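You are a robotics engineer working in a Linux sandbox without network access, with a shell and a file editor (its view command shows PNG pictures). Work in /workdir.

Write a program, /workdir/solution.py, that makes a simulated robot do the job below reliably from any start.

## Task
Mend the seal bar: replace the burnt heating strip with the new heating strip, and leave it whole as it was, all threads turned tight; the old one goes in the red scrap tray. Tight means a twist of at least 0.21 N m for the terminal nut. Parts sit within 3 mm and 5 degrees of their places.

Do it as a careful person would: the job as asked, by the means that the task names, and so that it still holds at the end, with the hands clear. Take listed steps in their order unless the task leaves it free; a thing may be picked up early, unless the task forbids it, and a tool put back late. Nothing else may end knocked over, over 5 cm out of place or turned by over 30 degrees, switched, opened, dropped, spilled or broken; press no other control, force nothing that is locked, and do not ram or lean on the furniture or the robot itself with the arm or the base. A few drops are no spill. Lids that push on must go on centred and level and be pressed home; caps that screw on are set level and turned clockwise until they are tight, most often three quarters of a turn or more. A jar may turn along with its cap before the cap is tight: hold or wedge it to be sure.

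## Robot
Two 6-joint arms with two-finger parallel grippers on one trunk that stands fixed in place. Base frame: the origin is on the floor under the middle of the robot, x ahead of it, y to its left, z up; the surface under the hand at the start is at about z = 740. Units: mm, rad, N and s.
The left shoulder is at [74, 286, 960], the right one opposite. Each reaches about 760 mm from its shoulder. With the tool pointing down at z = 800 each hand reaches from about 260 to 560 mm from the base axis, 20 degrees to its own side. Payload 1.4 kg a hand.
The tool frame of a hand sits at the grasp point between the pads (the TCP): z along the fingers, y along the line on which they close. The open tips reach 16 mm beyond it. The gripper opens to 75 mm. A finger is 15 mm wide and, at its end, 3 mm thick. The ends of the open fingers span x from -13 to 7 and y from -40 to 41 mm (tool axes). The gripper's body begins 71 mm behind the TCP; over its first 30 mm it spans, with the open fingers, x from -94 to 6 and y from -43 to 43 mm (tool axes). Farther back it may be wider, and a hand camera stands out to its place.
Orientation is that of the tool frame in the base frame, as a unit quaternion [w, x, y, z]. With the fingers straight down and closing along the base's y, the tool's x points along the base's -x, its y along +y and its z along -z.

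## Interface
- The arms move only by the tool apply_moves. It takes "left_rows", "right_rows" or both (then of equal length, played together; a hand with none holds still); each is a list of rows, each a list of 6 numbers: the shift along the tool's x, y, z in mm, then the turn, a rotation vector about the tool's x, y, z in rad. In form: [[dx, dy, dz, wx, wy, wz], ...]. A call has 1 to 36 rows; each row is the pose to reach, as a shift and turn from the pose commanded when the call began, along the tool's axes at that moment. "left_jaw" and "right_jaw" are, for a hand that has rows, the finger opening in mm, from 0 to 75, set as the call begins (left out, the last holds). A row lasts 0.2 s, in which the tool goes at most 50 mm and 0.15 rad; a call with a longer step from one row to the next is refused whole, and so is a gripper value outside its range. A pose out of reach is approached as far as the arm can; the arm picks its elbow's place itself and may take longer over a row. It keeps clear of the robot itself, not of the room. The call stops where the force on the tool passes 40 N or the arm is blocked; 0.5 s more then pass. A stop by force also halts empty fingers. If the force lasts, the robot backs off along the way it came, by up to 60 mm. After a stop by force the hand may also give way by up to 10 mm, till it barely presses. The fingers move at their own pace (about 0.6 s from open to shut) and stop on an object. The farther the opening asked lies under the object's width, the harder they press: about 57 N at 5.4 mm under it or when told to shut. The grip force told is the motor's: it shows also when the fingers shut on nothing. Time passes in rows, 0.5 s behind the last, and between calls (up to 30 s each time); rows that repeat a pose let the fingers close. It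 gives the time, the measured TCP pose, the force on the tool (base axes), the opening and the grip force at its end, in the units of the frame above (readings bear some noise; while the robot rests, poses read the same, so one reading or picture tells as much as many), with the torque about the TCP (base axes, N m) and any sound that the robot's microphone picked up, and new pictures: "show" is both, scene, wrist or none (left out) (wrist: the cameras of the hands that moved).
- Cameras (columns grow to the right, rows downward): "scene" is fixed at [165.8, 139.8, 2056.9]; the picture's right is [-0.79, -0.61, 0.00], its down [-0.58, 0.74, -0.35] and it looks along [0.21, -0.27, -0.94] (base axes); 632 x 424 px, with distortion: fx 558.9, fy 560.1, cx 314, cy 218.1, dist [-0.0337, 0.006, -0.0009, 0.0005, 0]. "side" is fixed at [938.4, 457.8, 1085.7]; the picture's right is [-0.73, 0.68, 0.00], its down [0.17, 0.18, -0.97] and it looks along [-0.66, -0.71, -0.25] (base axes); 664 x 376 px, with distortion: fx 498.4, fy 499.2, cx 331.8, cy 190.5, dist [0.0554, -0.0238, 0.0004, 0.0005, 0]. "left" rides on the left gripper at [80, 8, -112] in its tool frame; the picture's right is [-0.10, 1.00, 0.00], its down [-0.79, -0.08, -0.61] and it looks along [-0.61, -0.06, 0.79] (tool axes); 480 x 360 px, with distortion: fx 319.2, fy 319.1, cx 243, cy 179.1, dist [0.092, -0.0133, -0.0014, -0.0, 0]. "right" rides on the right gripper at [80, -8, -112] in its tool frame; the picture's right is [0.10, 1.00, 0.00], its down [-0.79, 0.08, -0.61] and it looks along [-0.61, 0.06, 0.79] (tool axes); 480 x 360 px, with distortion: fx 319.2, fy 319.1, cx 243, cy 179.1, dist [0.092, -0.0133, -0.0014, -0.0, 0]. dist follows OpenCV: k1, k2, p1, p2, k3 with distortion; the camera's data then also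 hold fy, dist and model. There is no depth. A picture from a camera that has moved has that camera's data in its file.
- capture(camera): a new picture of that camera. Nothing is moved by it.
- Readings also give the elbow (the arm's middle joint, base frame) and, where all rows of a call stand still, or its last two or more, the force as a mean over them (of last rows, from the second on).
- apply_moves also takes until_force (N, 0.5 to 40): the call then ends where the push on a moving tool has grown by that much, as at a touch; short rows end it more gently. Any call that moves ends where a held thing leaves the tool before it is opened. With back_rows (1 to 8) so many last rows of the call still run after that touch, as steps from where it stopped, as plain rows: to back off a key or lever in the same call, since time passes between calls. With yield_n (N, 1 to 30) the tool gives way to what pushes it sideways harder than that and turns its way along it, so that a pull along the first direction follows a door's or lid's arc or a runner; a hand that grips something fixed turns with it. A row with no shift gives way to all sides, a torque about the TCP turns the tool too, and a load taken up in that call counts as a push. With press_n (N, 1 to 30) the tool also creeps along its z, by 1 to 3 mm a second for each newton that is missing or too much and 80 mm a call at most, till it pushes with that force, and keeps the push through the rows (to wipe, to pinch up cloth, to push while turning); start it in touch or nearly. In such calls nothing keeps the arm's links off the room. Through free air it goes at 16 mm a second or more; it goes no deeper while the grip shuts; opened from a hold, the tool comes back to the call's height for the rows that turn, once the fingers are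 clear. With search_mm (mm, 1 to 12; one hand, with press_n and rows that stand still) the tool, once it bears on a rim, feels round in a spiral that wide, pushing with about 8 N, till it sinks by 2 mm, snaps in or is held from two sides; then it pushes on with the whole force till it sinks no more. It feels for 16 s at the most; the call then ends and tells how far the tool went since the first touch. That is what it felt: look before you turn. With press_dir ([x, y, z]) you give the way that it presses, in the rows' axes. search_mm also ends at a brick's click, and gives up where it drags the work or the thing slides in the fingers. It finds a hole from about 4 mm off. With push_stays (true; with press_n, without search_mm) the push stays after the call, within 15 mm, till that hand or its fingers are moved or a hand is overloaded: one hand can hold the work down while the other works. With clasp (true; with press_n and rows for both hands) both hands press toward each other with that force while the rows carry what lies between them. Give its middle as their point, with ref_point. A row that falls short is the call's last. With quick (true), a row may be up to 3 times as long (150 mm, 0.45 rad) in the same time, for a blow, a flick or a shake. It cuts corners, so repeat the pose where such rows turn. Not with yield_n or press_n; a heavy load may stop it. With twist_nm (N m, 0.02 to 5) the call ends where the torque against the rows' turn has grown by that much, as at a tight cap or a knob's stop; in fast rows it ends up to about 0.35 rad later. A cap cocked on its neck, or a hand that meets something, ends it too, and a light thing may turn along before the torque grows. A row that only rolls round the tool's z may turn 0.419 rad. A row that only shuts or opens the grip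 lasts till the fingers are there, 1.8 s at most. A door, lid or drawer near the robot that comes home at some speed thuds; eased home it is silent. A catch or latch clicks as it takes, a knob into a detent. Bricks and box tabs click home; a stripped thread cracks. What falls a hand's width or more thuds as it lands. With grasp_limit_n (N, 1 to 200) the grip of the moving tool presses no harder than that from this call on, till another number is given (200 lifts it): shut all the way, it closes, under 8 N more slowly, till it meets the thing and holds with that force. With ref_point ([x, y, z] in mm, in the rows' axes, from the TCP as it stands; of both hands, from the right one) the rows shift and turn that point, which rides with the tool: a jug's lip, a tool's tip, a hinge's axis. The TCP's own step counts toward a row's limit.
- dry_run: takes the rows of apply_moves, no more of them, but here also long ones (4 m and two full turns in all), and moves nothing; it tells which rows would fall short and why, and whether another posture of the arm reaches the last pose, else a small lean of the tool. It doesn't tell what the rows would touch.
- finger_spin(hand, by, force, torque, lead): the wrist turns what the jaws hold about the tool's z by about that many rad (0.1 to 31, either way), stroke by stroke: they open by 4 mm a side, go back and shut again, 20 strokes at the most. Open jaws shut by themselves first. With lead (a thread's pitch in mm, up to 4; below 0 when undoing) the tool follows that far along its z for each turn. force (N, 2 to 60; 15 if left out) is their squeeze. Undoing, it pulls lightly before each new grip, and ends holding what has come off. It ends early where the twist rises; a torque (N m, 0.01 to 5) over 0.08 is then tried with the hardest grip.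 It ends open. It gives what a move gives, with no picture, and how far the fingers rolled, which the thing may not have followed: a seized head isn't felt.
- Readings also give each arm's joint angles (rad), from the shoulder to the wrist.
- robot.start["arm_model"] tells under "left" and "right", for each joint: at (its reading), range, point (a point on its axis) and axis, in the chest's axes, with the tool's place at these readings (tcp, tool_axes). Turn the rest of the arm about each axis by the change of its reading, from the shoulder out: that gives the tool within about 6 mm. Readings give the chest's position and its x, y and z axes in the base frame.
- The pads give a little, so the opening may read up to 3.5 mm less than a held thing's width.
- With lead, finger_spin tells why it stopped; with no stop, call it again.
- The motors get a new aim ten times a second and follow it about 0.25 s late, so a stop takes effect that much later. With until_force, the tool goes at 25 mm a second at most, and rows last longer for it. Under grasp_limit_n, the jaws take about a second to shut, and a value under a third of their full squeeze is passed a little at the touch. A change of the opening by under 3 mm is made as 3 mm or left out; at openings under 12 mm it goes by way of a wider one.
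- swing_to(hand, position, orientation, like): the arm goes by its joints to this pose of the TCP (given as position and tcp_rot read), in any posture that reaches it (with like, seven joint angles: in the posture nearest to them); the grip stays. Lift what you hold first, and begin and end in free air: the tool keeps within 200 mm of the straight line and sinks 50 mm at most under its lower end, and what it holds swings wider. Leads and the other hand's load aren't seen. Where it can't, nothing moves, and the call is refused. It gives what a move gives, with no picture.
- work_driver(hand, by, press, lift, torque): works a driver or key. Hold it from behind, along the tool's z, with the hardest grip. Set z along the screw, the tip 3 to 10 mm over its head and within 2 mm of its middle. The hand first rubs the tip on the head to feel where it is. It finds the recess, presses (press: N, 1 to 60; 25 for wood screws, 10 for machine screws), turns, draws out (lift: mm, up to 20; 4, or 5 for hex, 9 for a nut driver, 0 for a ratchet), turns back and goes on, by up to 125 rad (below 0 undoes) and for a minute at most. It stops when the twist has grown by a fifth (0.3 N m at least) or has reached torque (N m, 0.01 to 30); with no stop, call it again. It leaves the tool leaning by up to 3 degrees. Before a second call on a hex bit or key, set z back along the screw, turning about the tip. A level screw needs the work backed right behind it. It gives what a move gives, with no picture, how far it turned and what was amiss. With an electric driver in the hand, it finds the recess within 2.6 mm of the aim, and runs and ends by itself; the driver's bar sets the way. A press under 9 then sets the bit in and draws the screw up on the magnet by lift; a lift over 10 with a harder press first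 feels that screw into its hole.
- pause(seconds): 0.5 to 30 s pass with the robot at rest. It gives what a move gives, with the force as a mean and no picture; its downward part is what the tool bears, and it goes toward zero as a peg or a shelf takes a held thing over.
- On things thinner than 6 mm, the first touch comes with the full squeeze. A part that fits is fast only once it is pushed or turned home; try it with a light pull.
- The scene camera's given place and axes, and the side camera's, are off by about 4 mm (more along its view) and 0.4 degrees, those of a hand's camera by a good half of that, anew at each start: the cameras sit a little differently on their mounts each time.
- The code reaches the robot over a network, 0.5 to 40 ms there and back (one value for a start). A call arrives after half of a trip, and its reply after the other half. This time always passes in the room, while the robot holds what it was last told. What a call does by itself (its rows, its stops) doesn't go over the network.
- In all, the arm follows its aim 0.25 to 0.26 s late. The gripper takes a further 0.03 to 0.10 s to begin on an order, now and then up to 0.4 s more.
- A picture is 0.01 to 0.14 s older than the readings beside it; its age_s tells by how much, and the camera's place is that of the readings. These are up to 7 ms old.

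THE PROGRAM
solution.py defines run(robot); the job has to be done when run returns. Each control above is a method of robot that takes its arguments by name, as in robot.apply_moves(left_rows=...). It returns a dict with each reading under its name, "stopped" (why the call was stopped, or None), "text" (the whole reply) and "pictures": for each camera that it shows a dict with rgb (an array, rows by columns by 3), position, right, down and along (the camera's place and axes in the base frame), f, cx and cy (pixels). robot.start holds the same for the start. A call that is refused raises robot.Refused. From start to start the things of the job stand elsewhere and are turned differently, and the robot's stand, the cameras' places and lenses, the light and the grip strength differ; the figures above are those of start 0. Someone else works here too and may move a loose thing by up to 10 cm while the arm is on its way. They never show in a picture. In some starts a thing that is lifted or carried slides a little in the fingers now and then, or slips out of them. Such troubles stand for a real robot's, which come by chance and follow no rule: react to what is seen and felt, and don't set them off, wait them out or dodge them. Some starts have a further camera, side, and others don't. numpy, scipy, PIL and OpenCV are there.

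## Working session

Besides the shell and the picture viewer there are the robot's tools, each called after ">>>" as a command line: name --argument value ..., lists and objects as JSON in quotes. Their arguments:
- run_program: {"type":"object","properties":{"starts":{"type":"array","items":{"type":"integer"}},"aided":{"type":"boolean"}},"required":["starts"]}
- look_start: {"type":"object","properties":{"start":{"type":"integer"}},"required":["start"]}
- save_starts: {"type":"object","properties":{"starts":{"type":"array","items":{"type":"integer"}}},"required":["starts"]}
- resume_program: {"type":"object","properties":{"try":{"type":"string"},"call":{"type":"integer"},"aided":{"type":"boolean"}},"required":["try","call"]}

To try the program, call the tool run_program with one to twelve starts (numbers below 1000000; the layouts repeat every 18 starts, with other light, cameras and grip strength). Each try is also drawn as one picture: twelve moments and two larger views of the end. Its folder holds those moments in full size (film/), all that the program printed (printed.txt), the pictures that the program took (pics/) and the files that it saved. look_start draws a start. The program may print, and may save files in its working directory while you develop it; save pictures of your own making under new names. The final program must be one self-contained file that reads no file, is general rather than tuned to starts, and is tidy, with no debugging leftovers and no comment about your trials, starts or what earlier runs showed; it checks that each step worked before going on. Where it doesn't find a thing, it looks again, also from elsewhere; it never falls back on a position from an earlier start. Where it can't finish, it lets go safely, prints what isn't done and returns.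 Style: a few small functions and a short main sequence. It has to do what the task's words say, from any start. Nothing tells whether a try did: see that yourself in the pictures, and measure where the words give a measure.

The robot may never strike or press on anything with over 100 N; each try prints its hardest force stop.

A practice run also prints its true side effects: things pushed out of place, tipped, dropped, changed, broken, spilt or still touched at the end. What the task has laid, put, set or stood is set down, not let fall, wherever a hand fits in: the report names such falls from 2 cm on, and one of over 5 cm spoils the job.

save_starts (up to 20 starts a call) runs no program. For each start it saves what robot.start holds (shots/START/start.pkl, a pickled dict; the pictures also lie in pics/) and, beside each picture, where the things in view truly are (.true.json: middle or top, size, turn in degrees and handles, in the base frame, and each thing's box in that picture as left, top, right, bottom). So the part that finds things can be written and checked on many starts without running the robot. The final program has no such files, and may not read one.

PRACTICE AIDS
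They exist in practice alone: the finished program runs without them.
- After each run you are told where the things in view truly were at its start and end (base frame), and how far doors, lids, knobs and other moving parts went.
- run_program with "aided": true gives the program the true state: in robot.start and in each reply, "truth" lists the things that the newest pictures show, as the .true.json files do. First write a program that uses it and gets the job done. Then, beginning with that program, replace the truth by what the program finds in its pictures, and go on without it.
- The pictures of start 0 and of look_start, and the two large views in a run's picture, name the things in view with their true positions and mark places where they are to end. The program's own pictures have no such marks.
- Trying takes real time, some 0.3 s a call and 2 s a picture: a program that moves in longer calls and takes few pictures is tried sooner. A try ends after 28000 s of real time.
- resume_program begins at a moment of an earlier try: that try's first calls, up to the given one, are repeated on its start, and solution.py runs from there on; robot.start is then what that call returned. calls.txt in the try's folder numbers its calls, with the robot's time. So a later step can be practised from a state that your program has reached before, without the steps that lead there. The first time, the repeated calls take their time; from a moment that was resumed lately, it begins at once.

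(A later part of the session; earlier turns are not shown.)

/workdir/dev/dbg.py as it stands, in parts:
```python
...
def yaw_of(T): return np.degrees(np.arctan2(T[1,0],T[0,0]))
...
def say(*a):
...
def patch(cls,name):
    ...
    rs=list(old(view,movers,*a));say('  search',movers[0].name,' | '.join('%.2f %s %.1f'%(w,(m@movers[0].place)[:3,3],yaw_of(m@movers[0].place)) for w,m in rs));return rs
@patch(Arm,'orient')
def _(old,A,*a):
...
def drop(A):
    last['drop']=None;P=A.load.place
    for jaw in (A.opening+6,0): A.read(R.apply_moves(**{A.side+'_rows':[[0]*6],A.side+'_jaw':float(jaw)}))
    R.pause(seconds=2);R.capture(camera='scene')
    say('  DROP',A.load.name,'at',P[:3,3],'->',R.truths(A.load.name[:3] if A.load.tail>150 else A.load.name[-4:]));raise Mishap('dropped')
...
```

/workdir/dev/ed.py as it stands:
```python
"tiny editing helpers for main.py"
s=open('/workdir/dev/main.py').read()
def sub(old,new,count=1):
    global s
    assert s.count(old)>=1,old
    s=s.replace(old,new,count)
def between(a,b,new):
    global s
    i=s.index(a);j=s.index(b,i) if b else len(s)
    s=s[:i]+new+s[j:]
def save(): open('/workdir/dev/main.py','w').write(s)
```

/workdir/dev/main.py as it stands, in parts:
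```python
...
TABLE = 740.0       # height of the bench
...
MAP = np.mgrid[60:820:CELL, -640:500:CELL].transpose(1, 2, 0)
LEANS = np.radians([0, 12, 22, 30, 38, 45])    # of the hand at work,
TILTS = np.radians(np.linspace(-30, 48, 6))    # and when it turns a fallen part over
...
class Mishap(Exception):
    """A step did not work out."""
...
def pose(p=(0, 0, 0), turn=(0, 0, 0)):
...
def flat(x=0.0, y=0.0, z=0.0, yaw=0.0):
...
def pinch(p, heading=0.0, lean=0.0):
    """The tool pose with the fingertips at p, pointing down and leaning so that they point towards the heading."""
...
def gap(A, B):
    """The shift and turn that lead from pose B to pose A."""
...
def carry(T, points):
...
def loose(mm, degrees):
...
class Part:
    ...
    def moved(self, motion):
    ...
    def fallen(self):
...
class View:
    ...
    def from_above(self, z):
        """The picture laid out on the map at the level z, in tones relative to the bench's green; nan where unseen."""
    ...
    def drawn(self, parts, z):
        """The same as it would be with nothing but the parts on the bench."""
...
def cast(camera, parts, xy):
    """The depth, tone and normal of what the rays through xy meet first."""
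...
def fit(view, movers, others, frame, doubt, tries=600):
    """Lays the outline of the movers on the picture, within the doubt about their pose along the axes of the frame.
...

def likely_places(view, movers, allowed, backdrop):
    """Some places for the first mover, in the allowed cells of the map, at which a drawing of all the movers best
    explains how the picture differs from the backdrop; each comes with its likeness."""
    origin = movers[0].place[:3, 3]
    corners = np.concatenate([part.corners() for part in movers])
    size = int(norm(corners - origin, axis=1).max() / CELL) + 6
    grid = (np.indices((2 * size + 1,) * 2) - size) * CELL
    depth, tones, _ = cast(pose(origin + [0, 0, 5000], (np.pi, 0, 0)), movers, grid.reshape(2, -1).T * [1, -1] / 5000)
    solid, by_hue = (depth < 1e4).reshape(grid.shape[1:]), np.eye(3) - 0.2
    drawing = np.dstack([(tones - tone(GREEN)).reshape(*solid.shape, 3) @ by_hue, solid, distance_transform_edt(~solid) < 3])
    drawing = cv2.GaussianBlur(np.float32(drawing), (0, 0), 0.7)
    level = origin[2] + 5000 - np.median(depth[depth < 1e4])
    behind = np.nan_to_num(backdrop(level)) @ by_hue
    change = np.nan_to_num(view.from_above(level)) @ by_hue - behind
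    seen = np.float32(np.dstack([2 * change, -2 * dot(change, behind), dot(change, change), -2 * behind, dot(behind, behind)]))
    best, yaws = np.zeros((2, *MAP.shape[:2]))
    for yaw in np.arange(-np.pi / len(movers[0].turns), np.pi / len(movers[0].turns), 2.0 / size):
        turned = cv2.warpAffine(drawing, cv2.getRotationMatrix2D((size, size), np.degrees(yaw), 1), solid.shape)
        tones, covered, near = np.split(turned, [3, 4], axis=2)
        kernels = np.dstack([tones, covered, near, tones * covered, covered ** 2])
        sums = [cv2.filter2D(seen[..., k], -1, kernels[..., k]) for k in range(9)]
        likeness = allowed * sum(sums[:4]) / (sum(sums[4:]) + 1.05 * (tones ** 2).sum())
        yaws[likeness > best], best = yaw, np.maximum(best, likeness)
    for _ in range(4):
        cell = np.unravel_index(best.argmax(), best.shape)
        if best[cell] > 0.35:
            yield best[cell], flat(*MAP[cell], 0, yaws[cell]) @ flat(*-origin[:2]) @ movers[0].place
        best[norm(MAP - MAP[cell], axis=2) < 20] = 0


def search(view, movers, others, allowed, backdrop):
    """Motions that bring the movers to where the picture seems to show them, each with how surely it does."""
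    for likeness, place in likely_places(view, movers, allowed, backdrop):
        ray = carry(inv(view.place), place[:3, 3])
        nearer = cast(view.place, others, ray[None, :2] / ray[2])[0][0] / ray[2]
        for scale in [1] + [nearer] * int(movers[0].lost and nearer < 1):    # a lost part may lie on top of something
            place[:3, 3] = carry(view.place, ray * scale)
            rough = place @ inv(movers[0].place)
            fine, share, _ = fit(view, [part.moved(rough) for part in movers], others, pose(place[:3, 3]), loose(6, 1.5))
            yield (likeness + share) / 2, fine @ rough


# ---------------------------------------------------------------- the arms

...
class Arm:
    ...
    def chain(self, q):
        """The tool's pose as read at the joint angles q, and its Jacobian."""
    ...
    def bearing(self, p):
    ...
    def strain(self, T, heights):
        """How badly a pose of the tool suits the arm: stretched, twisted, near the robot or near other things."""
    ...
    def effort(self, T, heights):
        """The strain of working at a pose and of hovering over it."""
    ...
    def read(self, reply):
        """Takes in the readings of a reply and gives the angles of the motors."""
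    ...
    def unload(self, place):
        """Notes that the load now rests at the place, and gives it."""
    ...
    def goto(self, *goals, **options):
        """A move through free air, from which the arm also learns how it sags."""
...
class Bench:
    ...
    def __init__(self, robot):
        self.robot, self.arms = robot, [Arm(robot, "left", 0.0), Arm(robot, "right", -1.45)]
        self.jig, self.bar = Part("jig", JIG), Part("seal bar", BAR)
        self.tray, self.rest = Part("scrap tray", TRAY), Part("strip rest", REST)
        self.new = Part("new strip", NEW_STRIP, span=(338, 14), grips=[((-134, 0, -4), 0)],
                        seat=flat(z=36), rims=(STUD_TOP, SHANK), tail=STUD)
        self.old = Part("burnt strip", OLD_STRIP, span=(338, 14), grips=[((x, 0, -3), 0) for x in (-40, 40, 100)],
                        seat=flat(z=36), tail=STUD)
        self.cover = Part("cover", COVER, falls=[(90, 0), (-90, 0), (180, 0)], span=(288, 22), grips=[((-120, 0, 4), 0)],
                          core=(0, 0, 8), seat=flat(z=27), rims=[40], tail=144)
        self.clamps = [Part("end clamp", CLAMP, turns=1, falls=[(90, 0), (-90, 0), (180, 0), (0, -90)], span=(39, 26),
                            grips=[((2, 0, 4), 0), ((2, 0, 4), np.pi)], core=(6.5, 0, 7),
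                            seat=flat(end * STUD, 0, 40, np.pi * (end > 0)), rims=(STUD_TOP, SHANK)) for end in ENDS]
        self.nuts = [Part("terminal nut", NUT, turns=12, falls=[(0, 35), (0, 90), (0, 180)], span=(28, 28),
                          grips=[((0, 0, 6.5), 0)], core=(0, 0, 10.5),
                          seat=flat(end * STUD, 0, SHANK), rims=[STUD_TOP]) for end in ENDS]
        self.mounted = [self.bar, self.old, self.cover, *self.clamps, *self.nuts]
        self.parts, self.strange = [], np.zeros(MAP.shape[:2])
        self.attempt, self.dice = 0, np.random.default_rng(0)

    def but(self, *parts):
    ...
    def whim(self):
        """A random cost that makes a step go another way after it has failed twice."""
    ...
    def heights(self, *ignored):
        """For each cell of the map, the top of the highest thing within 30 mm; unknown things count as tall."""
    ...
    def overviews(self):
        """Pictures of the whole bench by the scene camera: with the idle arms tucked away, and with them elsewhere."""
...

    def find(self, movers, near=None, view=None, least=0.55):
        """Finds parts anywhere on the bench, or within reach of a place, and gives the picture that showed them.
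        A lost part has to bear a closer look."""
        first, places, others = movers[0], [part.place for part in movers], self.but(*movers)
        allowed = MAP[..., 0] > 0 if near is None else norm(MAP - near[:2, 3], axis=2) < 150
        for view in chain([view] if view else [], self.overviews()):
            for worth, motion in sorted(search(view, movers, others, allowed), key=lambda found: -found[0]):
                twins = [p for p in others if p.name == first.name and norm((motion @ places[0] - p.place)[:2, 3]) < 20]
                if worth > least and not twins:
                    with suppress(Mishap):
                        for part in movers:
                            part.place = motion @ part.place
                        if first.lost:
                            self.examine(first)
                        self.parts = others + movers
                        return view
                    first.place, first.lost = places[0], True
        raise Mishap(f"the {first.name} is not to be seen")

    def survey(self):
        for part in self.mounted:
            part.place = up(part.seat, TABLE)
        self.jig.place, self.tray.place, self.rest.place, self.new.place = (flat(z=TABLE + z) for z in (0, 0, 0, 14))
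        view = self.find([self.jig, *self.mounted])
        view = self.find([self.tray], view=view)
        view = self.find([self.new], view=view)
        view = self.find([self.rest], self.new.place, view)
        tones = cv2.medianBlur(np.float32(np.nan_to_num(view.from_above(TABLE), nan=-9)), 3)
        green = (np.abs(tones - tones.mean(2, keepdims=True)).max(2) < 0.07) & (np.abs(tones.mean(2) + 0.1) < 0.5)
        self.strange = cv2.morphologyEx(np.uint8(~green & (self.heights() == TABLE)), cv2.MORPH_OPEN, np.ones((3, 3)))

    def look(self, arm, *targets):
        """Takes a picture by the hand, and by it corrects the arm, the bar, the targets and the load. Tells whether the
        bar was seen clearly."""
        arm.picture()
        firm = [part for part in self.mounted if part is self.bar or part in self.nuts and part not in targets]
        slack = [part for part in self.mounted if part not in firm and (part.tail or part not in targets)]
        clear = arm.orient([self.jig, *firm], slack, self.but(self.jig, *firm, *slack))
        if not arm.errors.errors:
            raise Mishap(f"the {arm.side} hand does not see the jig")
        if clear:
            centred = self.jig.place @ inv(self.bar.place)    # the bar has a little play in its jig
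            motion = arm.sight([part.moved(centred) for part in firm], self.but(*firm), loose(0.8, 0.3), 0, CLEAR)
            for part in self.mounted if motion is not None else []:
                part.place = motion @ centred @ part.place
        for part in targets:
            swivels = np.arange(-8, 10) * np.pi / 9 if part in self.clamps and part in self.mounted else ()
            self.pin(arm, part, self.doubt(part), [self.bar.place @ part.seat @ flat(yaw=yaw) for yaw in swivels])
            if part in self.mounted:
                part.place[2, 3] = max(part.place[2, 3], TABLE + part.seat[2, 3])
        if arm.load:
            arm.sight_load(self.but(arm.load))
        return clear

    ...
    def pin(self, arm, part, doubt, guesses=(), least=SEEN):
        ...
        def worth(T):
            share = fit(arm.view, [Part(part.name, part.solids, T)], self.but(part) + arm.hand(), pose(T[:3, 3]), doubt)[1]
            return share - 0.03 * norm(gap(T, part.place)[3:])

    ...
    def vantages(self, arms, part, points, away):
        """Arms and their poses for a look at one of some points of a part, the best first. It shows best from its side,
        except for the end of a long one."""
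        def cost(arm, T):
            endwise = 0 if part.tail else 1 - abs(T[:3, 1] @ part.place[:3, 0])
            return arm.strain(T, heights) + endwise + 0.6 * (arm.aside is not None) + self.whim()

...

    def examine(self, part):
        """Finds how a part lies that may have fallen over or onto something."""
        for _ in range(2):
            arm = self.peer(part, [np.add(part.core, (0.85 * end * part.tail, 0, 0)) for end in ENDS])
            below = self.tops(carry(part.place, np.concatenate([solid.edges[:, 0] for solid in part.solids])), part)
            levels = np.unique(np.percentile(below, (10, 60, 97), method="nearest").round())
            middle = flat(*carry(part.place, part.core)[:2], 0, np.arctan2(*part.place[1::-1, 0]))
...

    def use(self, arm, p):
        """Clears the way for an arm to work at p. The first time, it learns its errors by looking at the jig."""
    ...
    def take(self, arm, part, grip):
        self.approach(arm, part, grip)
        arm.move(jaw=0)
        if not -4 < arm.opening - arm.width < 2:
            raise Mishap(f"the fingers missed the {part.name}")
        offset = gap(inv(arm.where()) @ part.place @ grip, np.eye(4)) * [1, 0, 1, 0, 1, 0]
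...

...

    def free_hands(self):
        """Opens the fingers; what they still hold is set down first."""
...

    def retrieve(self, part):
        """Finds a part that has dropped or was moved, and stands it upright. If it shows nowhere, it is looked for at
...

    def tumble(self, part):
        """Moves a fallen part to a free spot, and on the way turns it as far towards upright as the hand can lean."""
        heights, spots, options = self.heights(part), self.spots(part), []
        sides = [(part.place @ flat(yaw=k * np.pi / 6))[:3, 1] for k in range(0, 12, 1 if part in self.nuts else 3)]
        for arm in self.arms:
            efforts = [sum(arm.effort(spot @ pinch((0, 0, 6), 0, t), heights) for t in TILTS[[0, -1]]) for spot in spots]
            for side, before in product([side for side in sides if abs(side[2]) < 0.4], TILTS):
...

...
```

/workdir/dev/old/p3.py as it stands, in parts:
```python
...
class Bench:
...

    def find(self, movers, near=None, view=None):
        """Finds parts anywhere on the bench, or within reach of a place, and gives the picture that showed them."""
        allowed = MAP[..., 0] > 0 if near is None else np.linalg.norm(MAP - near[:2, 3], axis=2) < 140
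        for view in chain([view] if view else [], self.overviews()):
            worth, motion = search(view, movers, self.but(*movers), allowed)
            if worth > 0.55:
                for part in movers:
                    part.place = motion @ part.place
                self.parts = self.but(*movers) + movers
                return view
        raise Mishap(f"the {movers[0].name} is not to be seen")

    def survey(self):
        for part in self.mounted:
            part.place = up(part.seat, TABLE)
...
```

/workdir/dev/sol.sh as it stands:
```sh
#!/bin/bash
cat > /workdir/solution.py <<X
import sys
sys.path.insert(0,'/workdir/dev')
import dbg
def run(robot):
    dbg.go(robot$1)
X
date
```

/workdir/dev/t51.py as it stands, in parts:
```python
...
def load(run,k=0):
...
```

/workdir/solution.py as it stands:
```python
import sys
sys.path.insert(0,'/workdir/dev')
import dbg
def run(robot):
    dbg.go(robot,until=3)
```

```bash
cd /workdir/dev; cat > /tmp/e1.py <<'E'
import sys; sys.path.insert(0,'/workdir/dev')
from ed import *
sub('def likely_places(view, movers, allowed, backdrop):','def likely_places(view, movers, odds, backdrop=None):')
sub('''    """Some places for the first mover, in the allowed cells of the map, at which a drawing of all the movers best
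    explains how the picture differs from the backdrop; each comes with its likeness."""''','''    """Some places for the first mover at which a drawing of all the movers best explains how the picture differs from
    a backdrop, or from the bare bench. Each comes with its likeness, weighted by the odds of its cell of the map."""''')
sub('behind = np.nan_to_num(backdrop(level)) @ by_hue','behind = np.nan_to_num(backdrop(level)) @ by_hue if backdrop else np.zeros((*odds.shape, 3))')
sub('likeness = allowed * sum','likeness = odds * sum')
sub('axis=2) < 20] = 0','axis=2) < 30] = 0')
between('def search(','# ---------------------------------------------------------------- the arms','''def search(view, movers, others, odds):
    """Motions that bring the movers to where the picture seems to show them, each with how surely it does."""
    for likeness, place in likely_places(view, movers, odds):
        rough = place @ inv(movers[0].place)
        fine, share, _ = fit(view, [part.moved(rough) for part in movers], others, pose(place[:3, 3]), loose(6, 1.5))
        yield (likeness + share) / 2, fine @ rough


''')
between('    def find(self','    def survey(','''    def find(self, movers, near=None, view=None):
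        """Finds parts anywhere on the bench, or within reach of a place, and gives the picture that showed them."""
        others = self.but(*movers)
        odds = MAP[..., 0] > 0 if near is None else norm(MAP - near[:2, 3], axis=2) < 150
        for view in chain([view] if view else [], self.overviews()):
            worth, motion = max(search(view, movers, others, odds), key=lambda found: found[0], default=(0, None))
            if worth > 0.55:
                for part in movers:
                    part.place = motion @ part.place
                self.parts = others + movers
                return view
        raise Mishap(f"the {movers[0].name} is not to be seen")

''')
sub('''cv2.MORPH_OPEN, np.ones((3, 3)))
''','''cv2.MORPH_OPEN, np.ones((3, 3)))
        self.at_first = view, [part.moved(np.eye(4)) for part in self.parts]
''')
sub('self.parts, self.strange = [], np.zeros(MAP.shape[:2])','self.parts, self.strange, self.at_first = [], np.zeros(MAP.shape[:2]), None')
sub('return share - 0.03 * norm(gap(T, part.place)[3:])','return share - 0.03 * (part in self.mounted) * norm(gap(T, part.place)[3:])')
between('        def cost(arm, T):\n            endwise','    def examine(','''        heights, views = self.heights(), []
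        for arm, p, heading, lean in product(arms, carry(part.place, points), np.linspace(-1.2, 1.2, 5), LEANS[:5]):
            T = pinch(p, arm.bearing(p) + heading, lean) @ flat(30, 0, -away)
            endwise = 0 if part.tail else 1 - abs(T[:3, 1] @ part.place[:3, 0])
            views.append((arm.strain(T, heights) + endwise + lean ** 4 + 0.6 * (arm.aside is not None) + self.whim(), arm, T))
        return [(arm, T) for cost, arm, T in sorted(views, key=lambda view: view[0]) if cost < np.inf]

    def peer(self, part, points):
        """Looks from some way off at one of some points of a part. Gives the arm."""
        for arm, T in self.vantages(self.arms, part, points, 100)[:3]:
            with suppress(Mishap):
                self.use(arm, T[:3, 3])
                arm.goto(T, jaw=45)
                self.look(arm)
                return arm
        raise Mishap(f"neither hand can look at the {part.name}")

''')
sub('''        if not -4 < arm.opening - arm.width < 2:
            raise Mishap(f"the fingers missed the {part.name}")''','''        part.lost = not -4 < arm.opening - arm.width < 2
        if part.lost:
            raise Mishap(f"the fingers missed the {part.name}")''')
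sub('''                if arm.load:
                    arm.unload(arm.load.lay).lost = True
''','''                if arm.load:
                    self.note_drop(arm)
''')
sub('''    def free_hands(self):''','''    def note_drop(self, arm):
        """A load that drops while it is lifted off its seat is expected back there. Any other is lost."""
        part, seat = arm.load, self.bar.place @ arm.load.seat
        part.lost = any(norm((T - seat)[:2, 3]) > 15 for T in (part.place, part.lay))
        arm.unload(part.lay)
        self.mounted += [] if part.lost else [part]

    def free_hands(self):''')
between('    def retrieve(self','    def tumble(','''    def track_down(self, part):
        """Finds a lost part by what has changed on the bench. If it shows nowhere, its last place is tried again."""
        def backdrop(z):
            first, parts = self.at_first
            return first.from_above(z) - first.drawn(parts, z) + first.drawn(others, z)

        last, mounted, others = part.place, self.mounted, self.but(part)
        self.mounted = [other for other in mounted if other is not part]
        odds = np.exp(-norm(MAP - last[:2, 3], axis=2) / 1200)
        for view in self.overviews():
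            part.place = flat(z=TABLE)
            for place in [place for likeness, place in likely_places(view, [part], odds, backdrop) if likeness > 0.45][:2]:
                ray = carry(inv(view.place), place[:3, 3])
                depth = min(ray[2], *cast(view.place, others, ray[None, :2] / ray[2])[0])    # it may lie on something
                part.place = pose(carry(view.place, ray * depth / ray[2]), place[:3, :3])
                with suppress(Mishap):
                    return self.examine(part)
        self.mounted, part.place, part.lost, part.astray = mounted, last, False, False

    def retrieve(self, part):
        """Finds a part that has dropped or was moved, and stands it upright."""
        if part.lost:
            self.track_down(part)
        for _ in range(5):
            if part.fallen() and not part.tail:
                self.tumble(part)
        part.lost = part.place[2, 2] < 0.8
        if part.lost:
            raise Mishap(f"the {part.name} lies the wrong way up")

''')
sub('''            efforts = [sum(arm.effort(spot @ pinch((0, 0, 6), 0, t), heights) for t in TILTS[[0, -1]]) for spot in spots]''',
'''            efforts = [sum(arm.effort(spot @ pinch((0, 0, 6), 0, tilt), heights) for tilt in TILTS[[0, -1]])
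                       + norm((spot - self.jig.place)[:2, 3]) / 100 for spot in spots]''')
sub('''        heights, spots, options = self.heights(part), self.spots(part), []''','''        heights, options = self.heights(part), []
        spots = [spot for spot in self.spots(part) if norm((spot - self.jig.place)[:2, 3]) < 320]''')
save()
E
python3 /tmp/e1.py; grep -n "def park" -A9 main.py; grep -h -A1 "^STEP 7" ../runs/037_*/dbg.txt | grep plan
```

```text
1060:    def park(self, part):
1061-        """Lays a part on the bench. The cover may also go on the strip rest, on the side that the new strip leaves free."""
1062-        spots = self.spots(part)
1063-        if part is self.cover:
1064-            side = -np.sign((inv(self.rest.place) @ self.new.place)[1, 3])
1065-            spots += [self.rest.place @ flat(0, 25 * side, 14) @ turn for turn in part.turns]
1066-        self.transfer(part, self.jig, [inv(self.jig.place) @ spot for spot in spots])
1067-
1068-    def scrapped(self):
1069-        return not self.old.lost and (np.abs(carry(inv(self.tray.place), self.old.corners())) < (187, 39, 20)).all()
  plan 0.2s right lean 0 grip [-121.2    0.    18.7] to [ 450. -520.  740.] 45
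  plan 0.1s right lean 30 grip [-125.6    0.    17.7] to [ 510.8 -192.3  754. ] 45
  plan 0.1s right lean 0 grip [-121.2    0.    18.7] to [ 360. -400.  740.] 68
  plan 2.6s right lean 12 grip [-123.     0.    18.4] to [ 600. -280.  740.] 45
  plan 0.1s right lean 0 grip [-121.2    0.    18.7] to [ 530.1 -232.1  754. ] 43
  plan 0.3s right lean 0 grip [-121.2    0.    18.7] to [ 390. -370.  740.] 45
  plan 0.2s right lean 22 grip [-124.4    0.    18.1] to [ 508.4 -270.3  754. ] 39
  plan 0.1s right lean 0 grip [-121.2    0.    18.7] to [ 556.1 -269.7  754. ] 47
  plan 0.3s right lean 30 grip [-125.6    0.    17.7] to [ 461.9 -315.8  754. ] 41
  plan 0.7s right lean 22 grip [-124.4    0.    18.1] to [481.   95.4 754. ] 89
  plan 0.1s right lean 0 grip [-121.2    0.    18.7] to [ 581.5 -285.9  754. ] 48
  plan 0.2s left lean 12 grip [-123.     0.    18.4] to [527.8  59.2 754. ] -91
```

```bash
cd /workdir/dev; python3 - <<'E'
s=open('dbg.py').read()
s=s.replace("(A.opening+6,0)","(A.opening+3.5,0)")
s=s.replace("@patch(Arm,'orient')","""@patch(main,'likely_places')
def _(old,view,movers,odds,backdrop=None):
    rs=list(old(view,movers,odds,backdrop))
    if backdrop: say('  changes',R.n,movers[0].name,' | '.join('%.2f %s %.0f'%(w,P[:2,3],yaw_of(P)) for w,P in rs))
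    return rs
@patch(Arm,'orient')""",1)
open('dbg.py','w').write(s)
E
./sol.sh ",drops=(2,4),carried=0,until=5"
```

```text
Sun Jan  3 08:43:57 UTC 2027
```

>>> run_program --starts '[0,1,2,3,5,10,12,114]' --aided true

```text
start 0: the program ran to its end; ended at 642 s after 189 calls; force stops 0; side effects: none; picture: runs/041_start0/film.png
truly, at the start (base frame, mm): new heating strip middle [526.0, -239.0, 756.0], turned -132.0 degrees; non-stick cover middle [439.0, -206.0, 775.0], turned -135.0 degrees; end clamp middle [546.0, -99.0, 787.0], turned -135.0 degrees; end clamp middle [333.0, -312.0, 787.0], turned 45.0 degrees; terminal nut middle [551.0, -94.0, 802.0], turned -135.0 degrees; terminal nut middle [327.0, -318.0, 802.0], turned -135.0 degrees; burnt heating strip middle [439.0, -206.0, 778.0], turned -135.0 degrees; scrap top [377.0, -72.0, 744.0], turned -139.0 degrees; red scrap tray middle [377.0, -72.0, 752.0], turned -139.0 degrees; seal bar middle [439.0, -206.0, 775.0], turned -135.0 degrees; strip rest middle [544.0, -256.0, 747.0], turned -132.0 degrees; leaflet middle [582.0, -495.0, 873.0], turned -142.0 degrees; figure six type block middle [81.0, -503.0, 761.0], turned -135.0 degrees; figure eight type block middle [128.0, -549.0, 761.0], turned -135.0 degrees; figure seven type block middle [175.0, -596.0, 761.0], turned -135.0 degrees
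truly, at the end (base frame, mm): new heating strip middle [526.0, -239.0, 756.0], turned -132.0 degrees; non-stick cover middle [439.0, -205.0, 775.0], turned -135.0 degrees; end clamp middle [546.0, -99.0, 787.0], turned -136.0 degrees; end clamp middle [333.0, -312.0, 787.0], turned 46.0 degrees; terminal nut middle [362.0, -391.0, 748.0], turned 173.0 degrees; terminal nut middle [306.0, -422.0, 748.0], turned 126.0 degrees; burnt heating strip middle [439.0, -205.0, 778.0], turned -135.0 degrees; scrap top [377.0, -72.0, 744.0], turned -139.0 degrees; figure six type block middle [81.0, -503.0, 761.0], turned -135.0 degrees; dash type block middle [35.0, -456.0, 761.0], turned -135.0 degrees; slash type block middle [46.0, -538.0, 761.0], turned -135.0 degrees; figure eight type block middle [128.0, -549.0, 761.0], turned -135.0 degrees; slash type block middle [-1.0, -491.0, 761.0], turned -135.0 degrees; figure two type block middle [93.0, -585.0, 761.0], turned -135.0 degrees; type tray middle [87.0, -544.0, 746.0], turned -135.0 degrees; figure seven type block middle [175.0, -596.0, 761.0], turned -135.0 degrees
dropped
the terminal nut is not seen at its place
dropped

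start 1: the program ran to its end; ended at 737 s after 208 calls; force stops 0; side effects: none; picture: runs/041_start1/film.png
truly, at the start (base frame, mm): new heating strip middle [451.0, -179.0, 756.0], turned -130.0 degrees; non-stick cover middle [439.0, -64.0, 775.0], turned -135.0 degrees; end clamp middle [546.0, 42.0, 787.0], turned -135.0 degrees; end clamp middle [333.0, -171.0, 787.0], turned 45.0 degrees; terminal nut middle [551.0, 47.0, 802.0], turned -135.0 degrees; terminal nut middle [327.0, -176.0, 802.0], turned -135.0 degrees; scrap top [342.0, 28.0, 744.0], turned -135.0 degrees; red scrap tray middle [342.0, 28.0, 752.0], turned -135.0 degrees; seal bar middle [439.0, -64.0, 775.0], turned -135.0 degrees; strip rest middle [470.0, -195.0, 747.0], turned -130.0 degrees; figure six type block middle [81.0, -361.0, 761.0], turned -135.0 degrees; figure eight type block middle [128.0, -408.0, 761.0], turned -135.0 degrees; figure seven type block middle [175.0, -455.0, 761.0], turned -135.0 degrees; type tray middle [87.0, -402.0, 746.0], turned -135.0 degrees; leaflet middle [641.0, -307.0, 873.0], turned -131.0 degrees; figure two type block middle [93.0, -443.0, 761.0], turned -135.0 degrees
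truly, at the end (base frame, mm): new heating strip middle [451.0, -179.0, 756.0], turned -130.0 degrees; non-stick cover middle [439.0, -65.0, 775.0], turned -135.0 degrees; end clamp middle [545.0, 42.0, 787.0], turned -134.0 degrees; end clamp middle [332.0, -171.0, 787.0], turned 45.0 degrees; terminal nut middle [297.0, -336.0, 748.0], turned -59.0 degrees; terminal nut middle [295.0, -277.0, 748.0], turned -170.0 degrees; burnt heating strip middle [439.0, -65.0, 778.0], turned -135.0 degrees; scrap top [340.0, 29.0, 744.0], turned -134.0 degrees; figure two type block middle [93.0, -443.0, 761.0], turned -135.0 degrees; figure four type block middle [139.0, -490.0, 761.0], turned -135.0 degrees; figure eight type block middle [128.0, -408.0, 761.0], turned -135.0 degrees; figure seven type block middle [175.0, -455.0, 761.0], turned -135.0 degrees; type tray middle [87.0, -402.0, 746.0], turned -135.0 degrees; figure six type block middle [81.0, -361.0, 761.0], turned -135.0 degrees; type holder middle [-98.0, -588.0, 761.0], turned -135.0 degrees; clamp frame middle [4.0, -690.0, 750.0], turned -135.0 degrees
dropped
the terminal nut is not seen at its place
dropped

start 2: the program ran to its end; ended at 1540 s after 396 calls; force stops 0; side effects: sb clamp is still touched; sb cover is still touched; picture: runs/041_start2/film.png
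truly, at the start (base frame, mm): new heating strip middle [434.0, -194.0, 756.0], turned -136.0 degrees; non-stick cover middle [368.0, -135.0, 775.0], turned -135.0 degrees; end clamp middle [475.0, -29.0, 787.0], turned -135.0 degrees; end clamp middle [262.0, -242.0, 787.0], turned 45.0 degrees; terminal nut middle [480.0, -23.0, 802.0], turned -135.0 degrees; terminal nut middle [257.0, -247.0, 802.0], turned -135.0 degrees; scrap top [300.0, -38.0, 744.0], turned -140.0 degrees; seal bar middle [368.0, -135.0, 775.0], turned -135.0 degrees; red scrap tray middle [300.0, -38.0, 752.0], turned -140.0 degrees; strip rest middle [452.0, -212.0, 747.0], turned -136.0 degrees; leaflet middle [638.0, -306.0, 873.0], turned -145.0 degrees
truly, at the end (base frame, mm): new heating strip middle [434.0, -194.0, 756.0], turned -136.0 degrees; non-stick cover middle [371.0, -134.0, 777.0], turned -135.0 degrees; end clamp middle [476.0, -28.0, 789.0], turned -136.0 degrees; end clamp middle [260.0, -239.0, 788.0], turned 65.0 degrees; terminal nut middle [472.0, 143.0, 748.0], turned 96.0 degrees; terminal nut middle [219.0, -227.0, 754.0], turned 69.0 degrees; scrap top [291.0, -29.0, 744.0], turned -136.0 degrees; seal bar middle [369.0, -135.0, 775.0], turned -135.0 degrees; red scrap tray middle [291.0, -29.0, 752.0], turned -136.0 degrees; strip rest middle [452.0, -212.0, 747.0], turned -136.0 degrees; type tray middle [16.0, -473.0, 746.0], turned -135.0 degrees; figure seven type block middle [104.0, -525.0, 761.0], turned -135.0 degrees; figure four type block middle [68.0, -561.0, 761.0], turned -135.0 degrees; leaflet middle [638.0, -306.0, 873.0], turned -145.0 degrees; frame nut middle [-155.0, -460.0, 748.0], turned 45.0 degrees
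dropped
the terminal nut is not seen at its place
the terminal nut lies the wrong way up
dropped
the terminal nut is not seen at its place
the fingers missed the terminal nut
the fingers missed the terminal nut
the terminal nut is not seen at its place
the fingers missed the terminal nut
FAILED Mishap('giving up after 6 attempts')

start 3: the program ran to its end; ended at 465 s after 114 calls; force stops 4, the hardest at 54 N; side effects: sb clamp is still touched; sb scrap is still touched; picture: runs/041_start3/film.png
truly, at the start (base frame, mm): new heating strip middle [423.0, -275.0, 756.0], turned -139.0 degrees; non-stick cover middle [368.0, -206.0, 775.0], turned -135.0 degrees; end clamp middle [475.0, -99.0, 787.0], turned -135.0 degrees; end clamp middle [262.0, -312.0, 787.0], turned 45.0 degrees; terminal nut middle [480.0, -94.0, 802.0], turned -135.0 degrees; terminal nut middle [257.0, -318.0, 802.0], turned -135.0 degrees; scrap top [294.0, -117.0, 744.0], turned -142.0 degrees; seal bar middle [368.0, -206.0, 775.0], turned -135.0 degrees; red scrap tray middle [294.0, -117.0, 752.0], turned -142.0 degrees; strip rest middle [440.0, -294.0, 747.0], turned -139.0 degrees; leaflet middle [584.0, -421.0, 873.0], turned -137.0 degrees; figure six type block middle [10.0, -503.0, 761.0], turned -135.0 degrees; figure eight type block middle [57.0, -549.0, 761.0], turned -135.0 degrees; figure seven type block middle [104.0, -596.0, 761.0], turned -135.0 degrees
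truly, at the end (base frame, mm): new heating strip middle [423.0, -275.0, 756.0], turned -139.0 degrees; non-stick cover middle [368.0, -205.0, 775.0], turned -135.0 degrees; end clamp middle [475.0, -100.0, 787.0], turned -136.0 degrees; end clamp middle [262.0, -313.0, 787.0], turned 45.0 degrees; terminal nut middle [279.0, -417.0, 748.0], turned -43.0 degrees; terminal nut middle [257.0, -318.0, 802.0], turned -135.0 degrees; scrap top [340.0, -300.0, 778.0], turned 82.0 degrees; red scrap tray middle [341.0, -302.0, 787.0], turned 82.0 degrees; strip rest middle [440.0, -294.0, 747.0], turned -139.0 degrees; figure seven type block middle [104.0, -596.0, 761.0], turned -135.0 degrees; seal bar middle [369.0, -206.0, 775.0], turned -135.0 degrees; type tray middle [16.0, -544.0, 746.0], turned -135.0 degrees; figure four type block middle [68.0, -631.0, 761.0], turned -135.0 degrees; leaflet middle [585.0, -421.0, 873.0], turned -137.0 degrees; slash type block middle [-72.0, -491.0, 761.0], turned -135.0 degrees; frame nut middle [-155.0, -531.0, 748.0], turned 45.0 degrees
dropped
the terminal nut is not seen at its place
stopped in row 7 (right hand): the force on the tool passed its limit at 50 N (the readings are from after the stop); the commanded pose is now the measured one
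stopped in row 3 (right hand): the force on the tool passed its limit at 54 N (the readings are from after the stop); the commanded pose is now the measured one
stopped in row 5 (right hand): the force on the tool passed its limit at 49 N (the readings are from after the stop); the commanded pose is now the measured one
stopped in row 3 (right hand): the force on the tool passed its limit at 48 N (the readings are from after the stop); the commanded pose is now the measured one
FAILED Mishap('giving up after 6 attempts')

start 5: the program ran to its end; ended at 1286 s after 248 calls; force stops 0; side effects: sb nut on the floor; picture: runs/041_start5/film.png
truly, at the start (base frame, mm): new heating strip middle [436.0, 104.0, 756.0], turned -92.0 degrees; non-stick cover middle [356.0, 115.0, 775.0], turned -90.0 degrees; end clamp middle [356.0, 265.0, 787.0], turned -90.0 degrees; end clamp middle [356.0, -35.0, 787.0], turned 90.0 degrees; terminal nut middle [356.0, 273.0, 802.0], turned -90.0 degrees; terminal nut middle [356.0, -43.0, 802.0], turned -90.0 degrees; scrap top [238.0, -4.0, 744.0], turned -79.0 degrees; red scrap tray middle [238.0, -4.0, 752.0], turned -79.0 degrees; seal bar middle [356.0, 115.0, 775.0], turned -90.0 degrees; strip rest middle [461.0, 104.0, 747.0], turned -92.0 degrees; dash type block middle [247.0, -348.0, 761.0], turned -90.0 degrees; figure six type block middle [313.0, -348.0, 761.0], turned -90.0 degrees; figure eight type block middle [379.0, -348.0, 761.0], turned -90.0 degrees; leaflet middle [659.0, 156.0, 873.0], turned -89.0 degrees; type tray middle [346.0, -373.0, 746.0], turned -90.0 degrees; figure seven type block middle [445.0, -348.0, 761.0], turned -90.0 degrees
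truly, at the end (base frame, mm): new heating strip middle [436.0, 104.0, 756.0], turned -92.0 degrees; non-stick cover middle [356.0, 115.0, 775.0], turned -90.0 degrees; end clamp middle [355.0, 266.0, 787.0], turned -93.0 degrees; end clamp middle [357.0, -35.0, 787.0], turned 91.0 degrees; terminal nut middle [828.0, -399.0, 10.0], turned 66.0 degrees; terminal nut middle [370.0, -128.0, 748.0], turned -149.0 degrees; scrap top [238.0, -4.0, 744.0], turned -79.0 degrees; seal bar middle [356.0, 115.0, 775.0], turned -90.0 degrees; strip rest middle [461.0, 104.0, 747.0], turned -92.0 degrees; frame nut middle [216.0, -485.0, 748.0], turned 90.0 degrees; red scrap tray middle [238.0, -4.0, 752.0], turned -79.0 degrees; slash type block middle [247.0, -398.0, 761.0], turned -90.0 degrees; leaflet middle [659.0, 156.0, 873.0], turned -89.0 degrees; dash type block middle [247.0, -348.0, 761.0], turned -90.0 degrees; slash type block middle [313.0, -398.0, 761.0], turned -90.0 degrees; figure six type block middle [313.0, -348.0, 761.0], turned -90.0 degrees
dropped
dropped
the terminal nut is not seen at its place
the terminal nut is not seen at its place
the terminal nut is not seen at its place
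the terminal nut is not seen at its place
the terminal nut is not seen at its place
FAILED Mishap('giving up after 6 attempts')

start 10: the program ran to its end; ended at 522 s after 161 calls; force stops 0; side effects: none; picture: runs/041_start10/film.png
truly, at the start (base frame, mm): new heating strip middle [484.0, 61.0, 756.0], turned -90.0 degrees; non-stick cover middle [406.0, -35.0, 775.0], turned -90.0 degrees; end clamp middle [406.0, 115.0, 787.0], turned -90.0 degrees; end clamp middle [406.0, -185.0, 787.0], turned 90.0 degrees; terminal nut middle [406.0, 123.0, 802.0], turned -90.0 degrees; terminal nut middle [406.0, -193.0, 802.0], turned -90.0 degrees; scrap top [296.0, -76.0, 744.0], turned -90.0 degrees; red scrap tray middle [296.0, -76.0, 752.0], turned -90.0 degrees; seal bar middle [406.0, -35.0, 775.0], turned -90.0 degrees; strip rest middle [509.0, 61.0, 747.0], turned -90.0 degrees; leaflet middle [721.0, -132.0, 873.0], turned -95.0 degrees; dash type block middle [297.0, -498.0, 761.0], turned -90.0 degrees; figure six type block middle [363.0, -498.0, 761.0], turned -90.0 degrees; figure eight type block middle [429.0, -498.0, 761.0], turned -90.0 degrees
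truly, at the end (base frame, mm): new heating strip middle [484.0, 61.0, 756.0], turned -90.0 degrees; non-stick cover middle [406.0, -36.0, 775.0], turned -90.0 degrees; end clamp middle [405.0, 115.0, 787.0], turned -97.0 degrees; end clamp middle [405.0, -187.0, 787.0], turned 96.0 degrees; terminal nut middle [393.0, 206.0, 748.0], turned -127.0 degrees; terminal nut middle [420.0, -273.0, 748.0], turned -168.0 degrees; scrap top [296.0, -76.0, 744.0], turned -90.0 degrees; dash type block middle [297.0, -498.0, 761.0], turned -90.0 degrees; slash type block middle [297.0, -548.0, 761.0], turned -90.0 degrees; frame nut middle [266.0, -635.0, 748.0], turned 90.0 degrees; figure six type block middle [363.0, -498.0, 761.0], turned -90.0 degrees; slash type block middle [363.0, -548.0, 761.0], turned -90.0 degrees; type tray middle [396.0, -523.0, 746.0], turned -90.0 degrees; figure eight type block middle [429.0, -498.0, 761.0], turned -90.0 degrees; figure two type block middle [429.0, -548.0, 761.0], turned -90.0 degrees; strip rest middle [509.0, 61.0, 747.0], turned -90.0 degrees
dropped
dropped

start 12: the program ran to its end; ended at 1297 s after 299 calls; force stops 0; side effects: none; picture: runs/041_start12/film.png
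truly, at the start (base frame, mm): new heating strip middle [603.0, 47.0, 756.0], turned -78.0 degrees; non-stick cover middle [506.0, -35.0, 775.0], turned -90.0 degrees; end clamp middle [506.0, 116.0, 787.0], turned -90.0 degrees; end clamp middle [506.0, -185.0, 787.0], turned 90.0 degrees; terminal nut middle [506.0, 123.0, 802.0], turned -90.0 degrees; terminal nut middle [506.0, -193.0, 802.0], turned -90.0 degrees; burnt heating strip middle [506.0, -35.0, 778.0], turned -90.0 degrees; scrap top [370.0, -81.0, 744.0], turned -90.0 degrees; red scrap tray middle [370.0, -81.0, 752.0], turned -90.0 degrees; seal bar middle [506.0, -35.0, 775.0], turned -90.0 degrees; strip rest middle [628.0, 52.0, 747.0], turned -78.0 degrees; dash type block middle [397.0, -498.0, 761.0], turned -90.0 degrees; figure six type block middle [463.0, -498.0, 761.0], turned -90.0 degrees
truly, at the end (base frame, mm): new heating strip middle [603.0, 47.0, 756.0], turned -78.0 degrees; non-stick cover middle [506.0, -35.0, 775.0], turned -90.0 degrees; end clamp middle [504.0, 116.0, 787.0], turned -95.0 degrees; end clamp middle [506.0, -186.0, 787.0], turned 90.0 degrees; terminal nut middle [175.0, -39.0, 54.0], turned -77.0 degrees; terminal nut middle [467.0, 202.0, 748.0], turned -48.0 degrees; burnt heating strip middle [506.0, -35.0, 778.0], turned -90.0 degrees; scrap top [366.0, -81.0, 744.0], turned -91.0 degrees; seal bar middle [506.0, -35.0, 775.0], turned -90.0 degrees; strip rest middle [628.0, 52.0, 747.0], turned -78.0 degrees; red scrap tray middle [366.0, -81.0, 752.0], turned -91.0 degrees; leaflet middle [841.0, -28.0, 873.0], turned -92.0 degrees; dash type block middle [397.0, -498.0, 761.0], turned -90.0 degrees; slash type block middle [397.0, -548.0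, 761.0], turned -90.0 degrees; frame nut middle [366.0, -635.0, 748.0], turned 90.0 degrees
dropped
the terminal nut is not seen at its place
stopped in row 10 (right hand): the held thing left the tool; the commanded pose is now the measured one
stopped in row 6 (left hand): the held thing left the tool; the commanded pose is now the measured one
dropped
the terminal nut is not seen at its place
the terminal nut is not seen at its place
the terminal nut is not seen at its place
the terminal nut is not seen at its place
the terminal nut is not seen at its place
FAILED Mishap('giving up after 6 attempts')

start 114: the program ran to its end; ended at 595 s after 201 calls; force stops 0; side effects: none; picture: runs/041_start114/film.png
truly, at the start (base frame, mm): new heating strip middle [537.0, -245.0, 756.0], turned -132.0 degrees; non-stick cover middle [510.0, -135.0, 775.0], turned -135.0 degrees; end clamp middle [616.0, -29.0, 787.0], turned -135.0 degrees; end clamp middle [403.0, -242.0, 787.0], turned 45.0 degrees; terminal nut middle [622.0, -23.0, 802.0], turned -135.0 degrees; terminal nut middle [398.0, -247.0, 802.0], turned -135.0 degrees; scrap top [457.0, 7.0, 744.0], turned -137.0 degrees; seal bar middle [510.0, -135.0, 775.0], turned -135.0 degrees; red scrap tray middle [457.0, 7.0, 752.0], turned -137.0 degrees; dash type block middle [105.0, -385.0, 761.0], turned -135.0 degrees; figure six type block middle [152.0, -432.0, 761.0], turned -135.0 degrees; strip rest middle [556.0, -261.0, 747.0], turned -132.0 degrees; figure eight type block middle [199.0, -479.0, 761.0], turned -135.0 degrees; type tray middle [158.0, -473.0, 746.0], turned -135.0 degrees; slash type block middle [117.0, -467.0, 761.0], turned -135.0 degrees;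 figure seven type block middle [245.0, -525.0, 761.0], turned -135.0 degrees
truly, at the end (base frame, mm): new heating strip middle [537.0, -245.0, 756.0], turned -132.0 degrees; non-stick cover middle [508.0, -134.0, 775.0], turned -135.0 degrees; end clamp middle [615.0, -27.0, 787.0], turned -138.0 degrees; end clamp middle [403.0, -240.0, 787.0], turned 46.0 degrees; terminal nut middle [639.0, -269.0, 748.0], turned 74.0 degrees; terminal nut middle [341.0, -301.0, 748.0], turned 174.0 degrees; burnt heating strip middle [509.0, -134.0, 778.0], turned -135.0 degrees; scrap top [446.0, 13.0, 744.0], turned -137.0 degrees; slash type block middle [117.0, -467.0, 761.0], turned -135.0 degrees; figure six type block middle [152.0, -432.0, 761.0], turned -135.0 degrees; figure two type block middle [163.0, -514.0, 761.0], turned -135.0 degrees; dash type block middle [105.0, -385.0, 761.0], turned -135.0 degrees; figure eight type block middle [199.0, -479.0, 761.0], turned -135.0 degrees; type tray middle [158.0, -473.0, 746.0], turned -135.0 degrees; figure four type block middle [210.0, -561.0, 761.0], turned -135.0 degrees; figure seven type block middle [245.0, -525.0, 761.0], turned -135.0 degrees
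dropped
the terminal nut is not seen at its place
dropped
```

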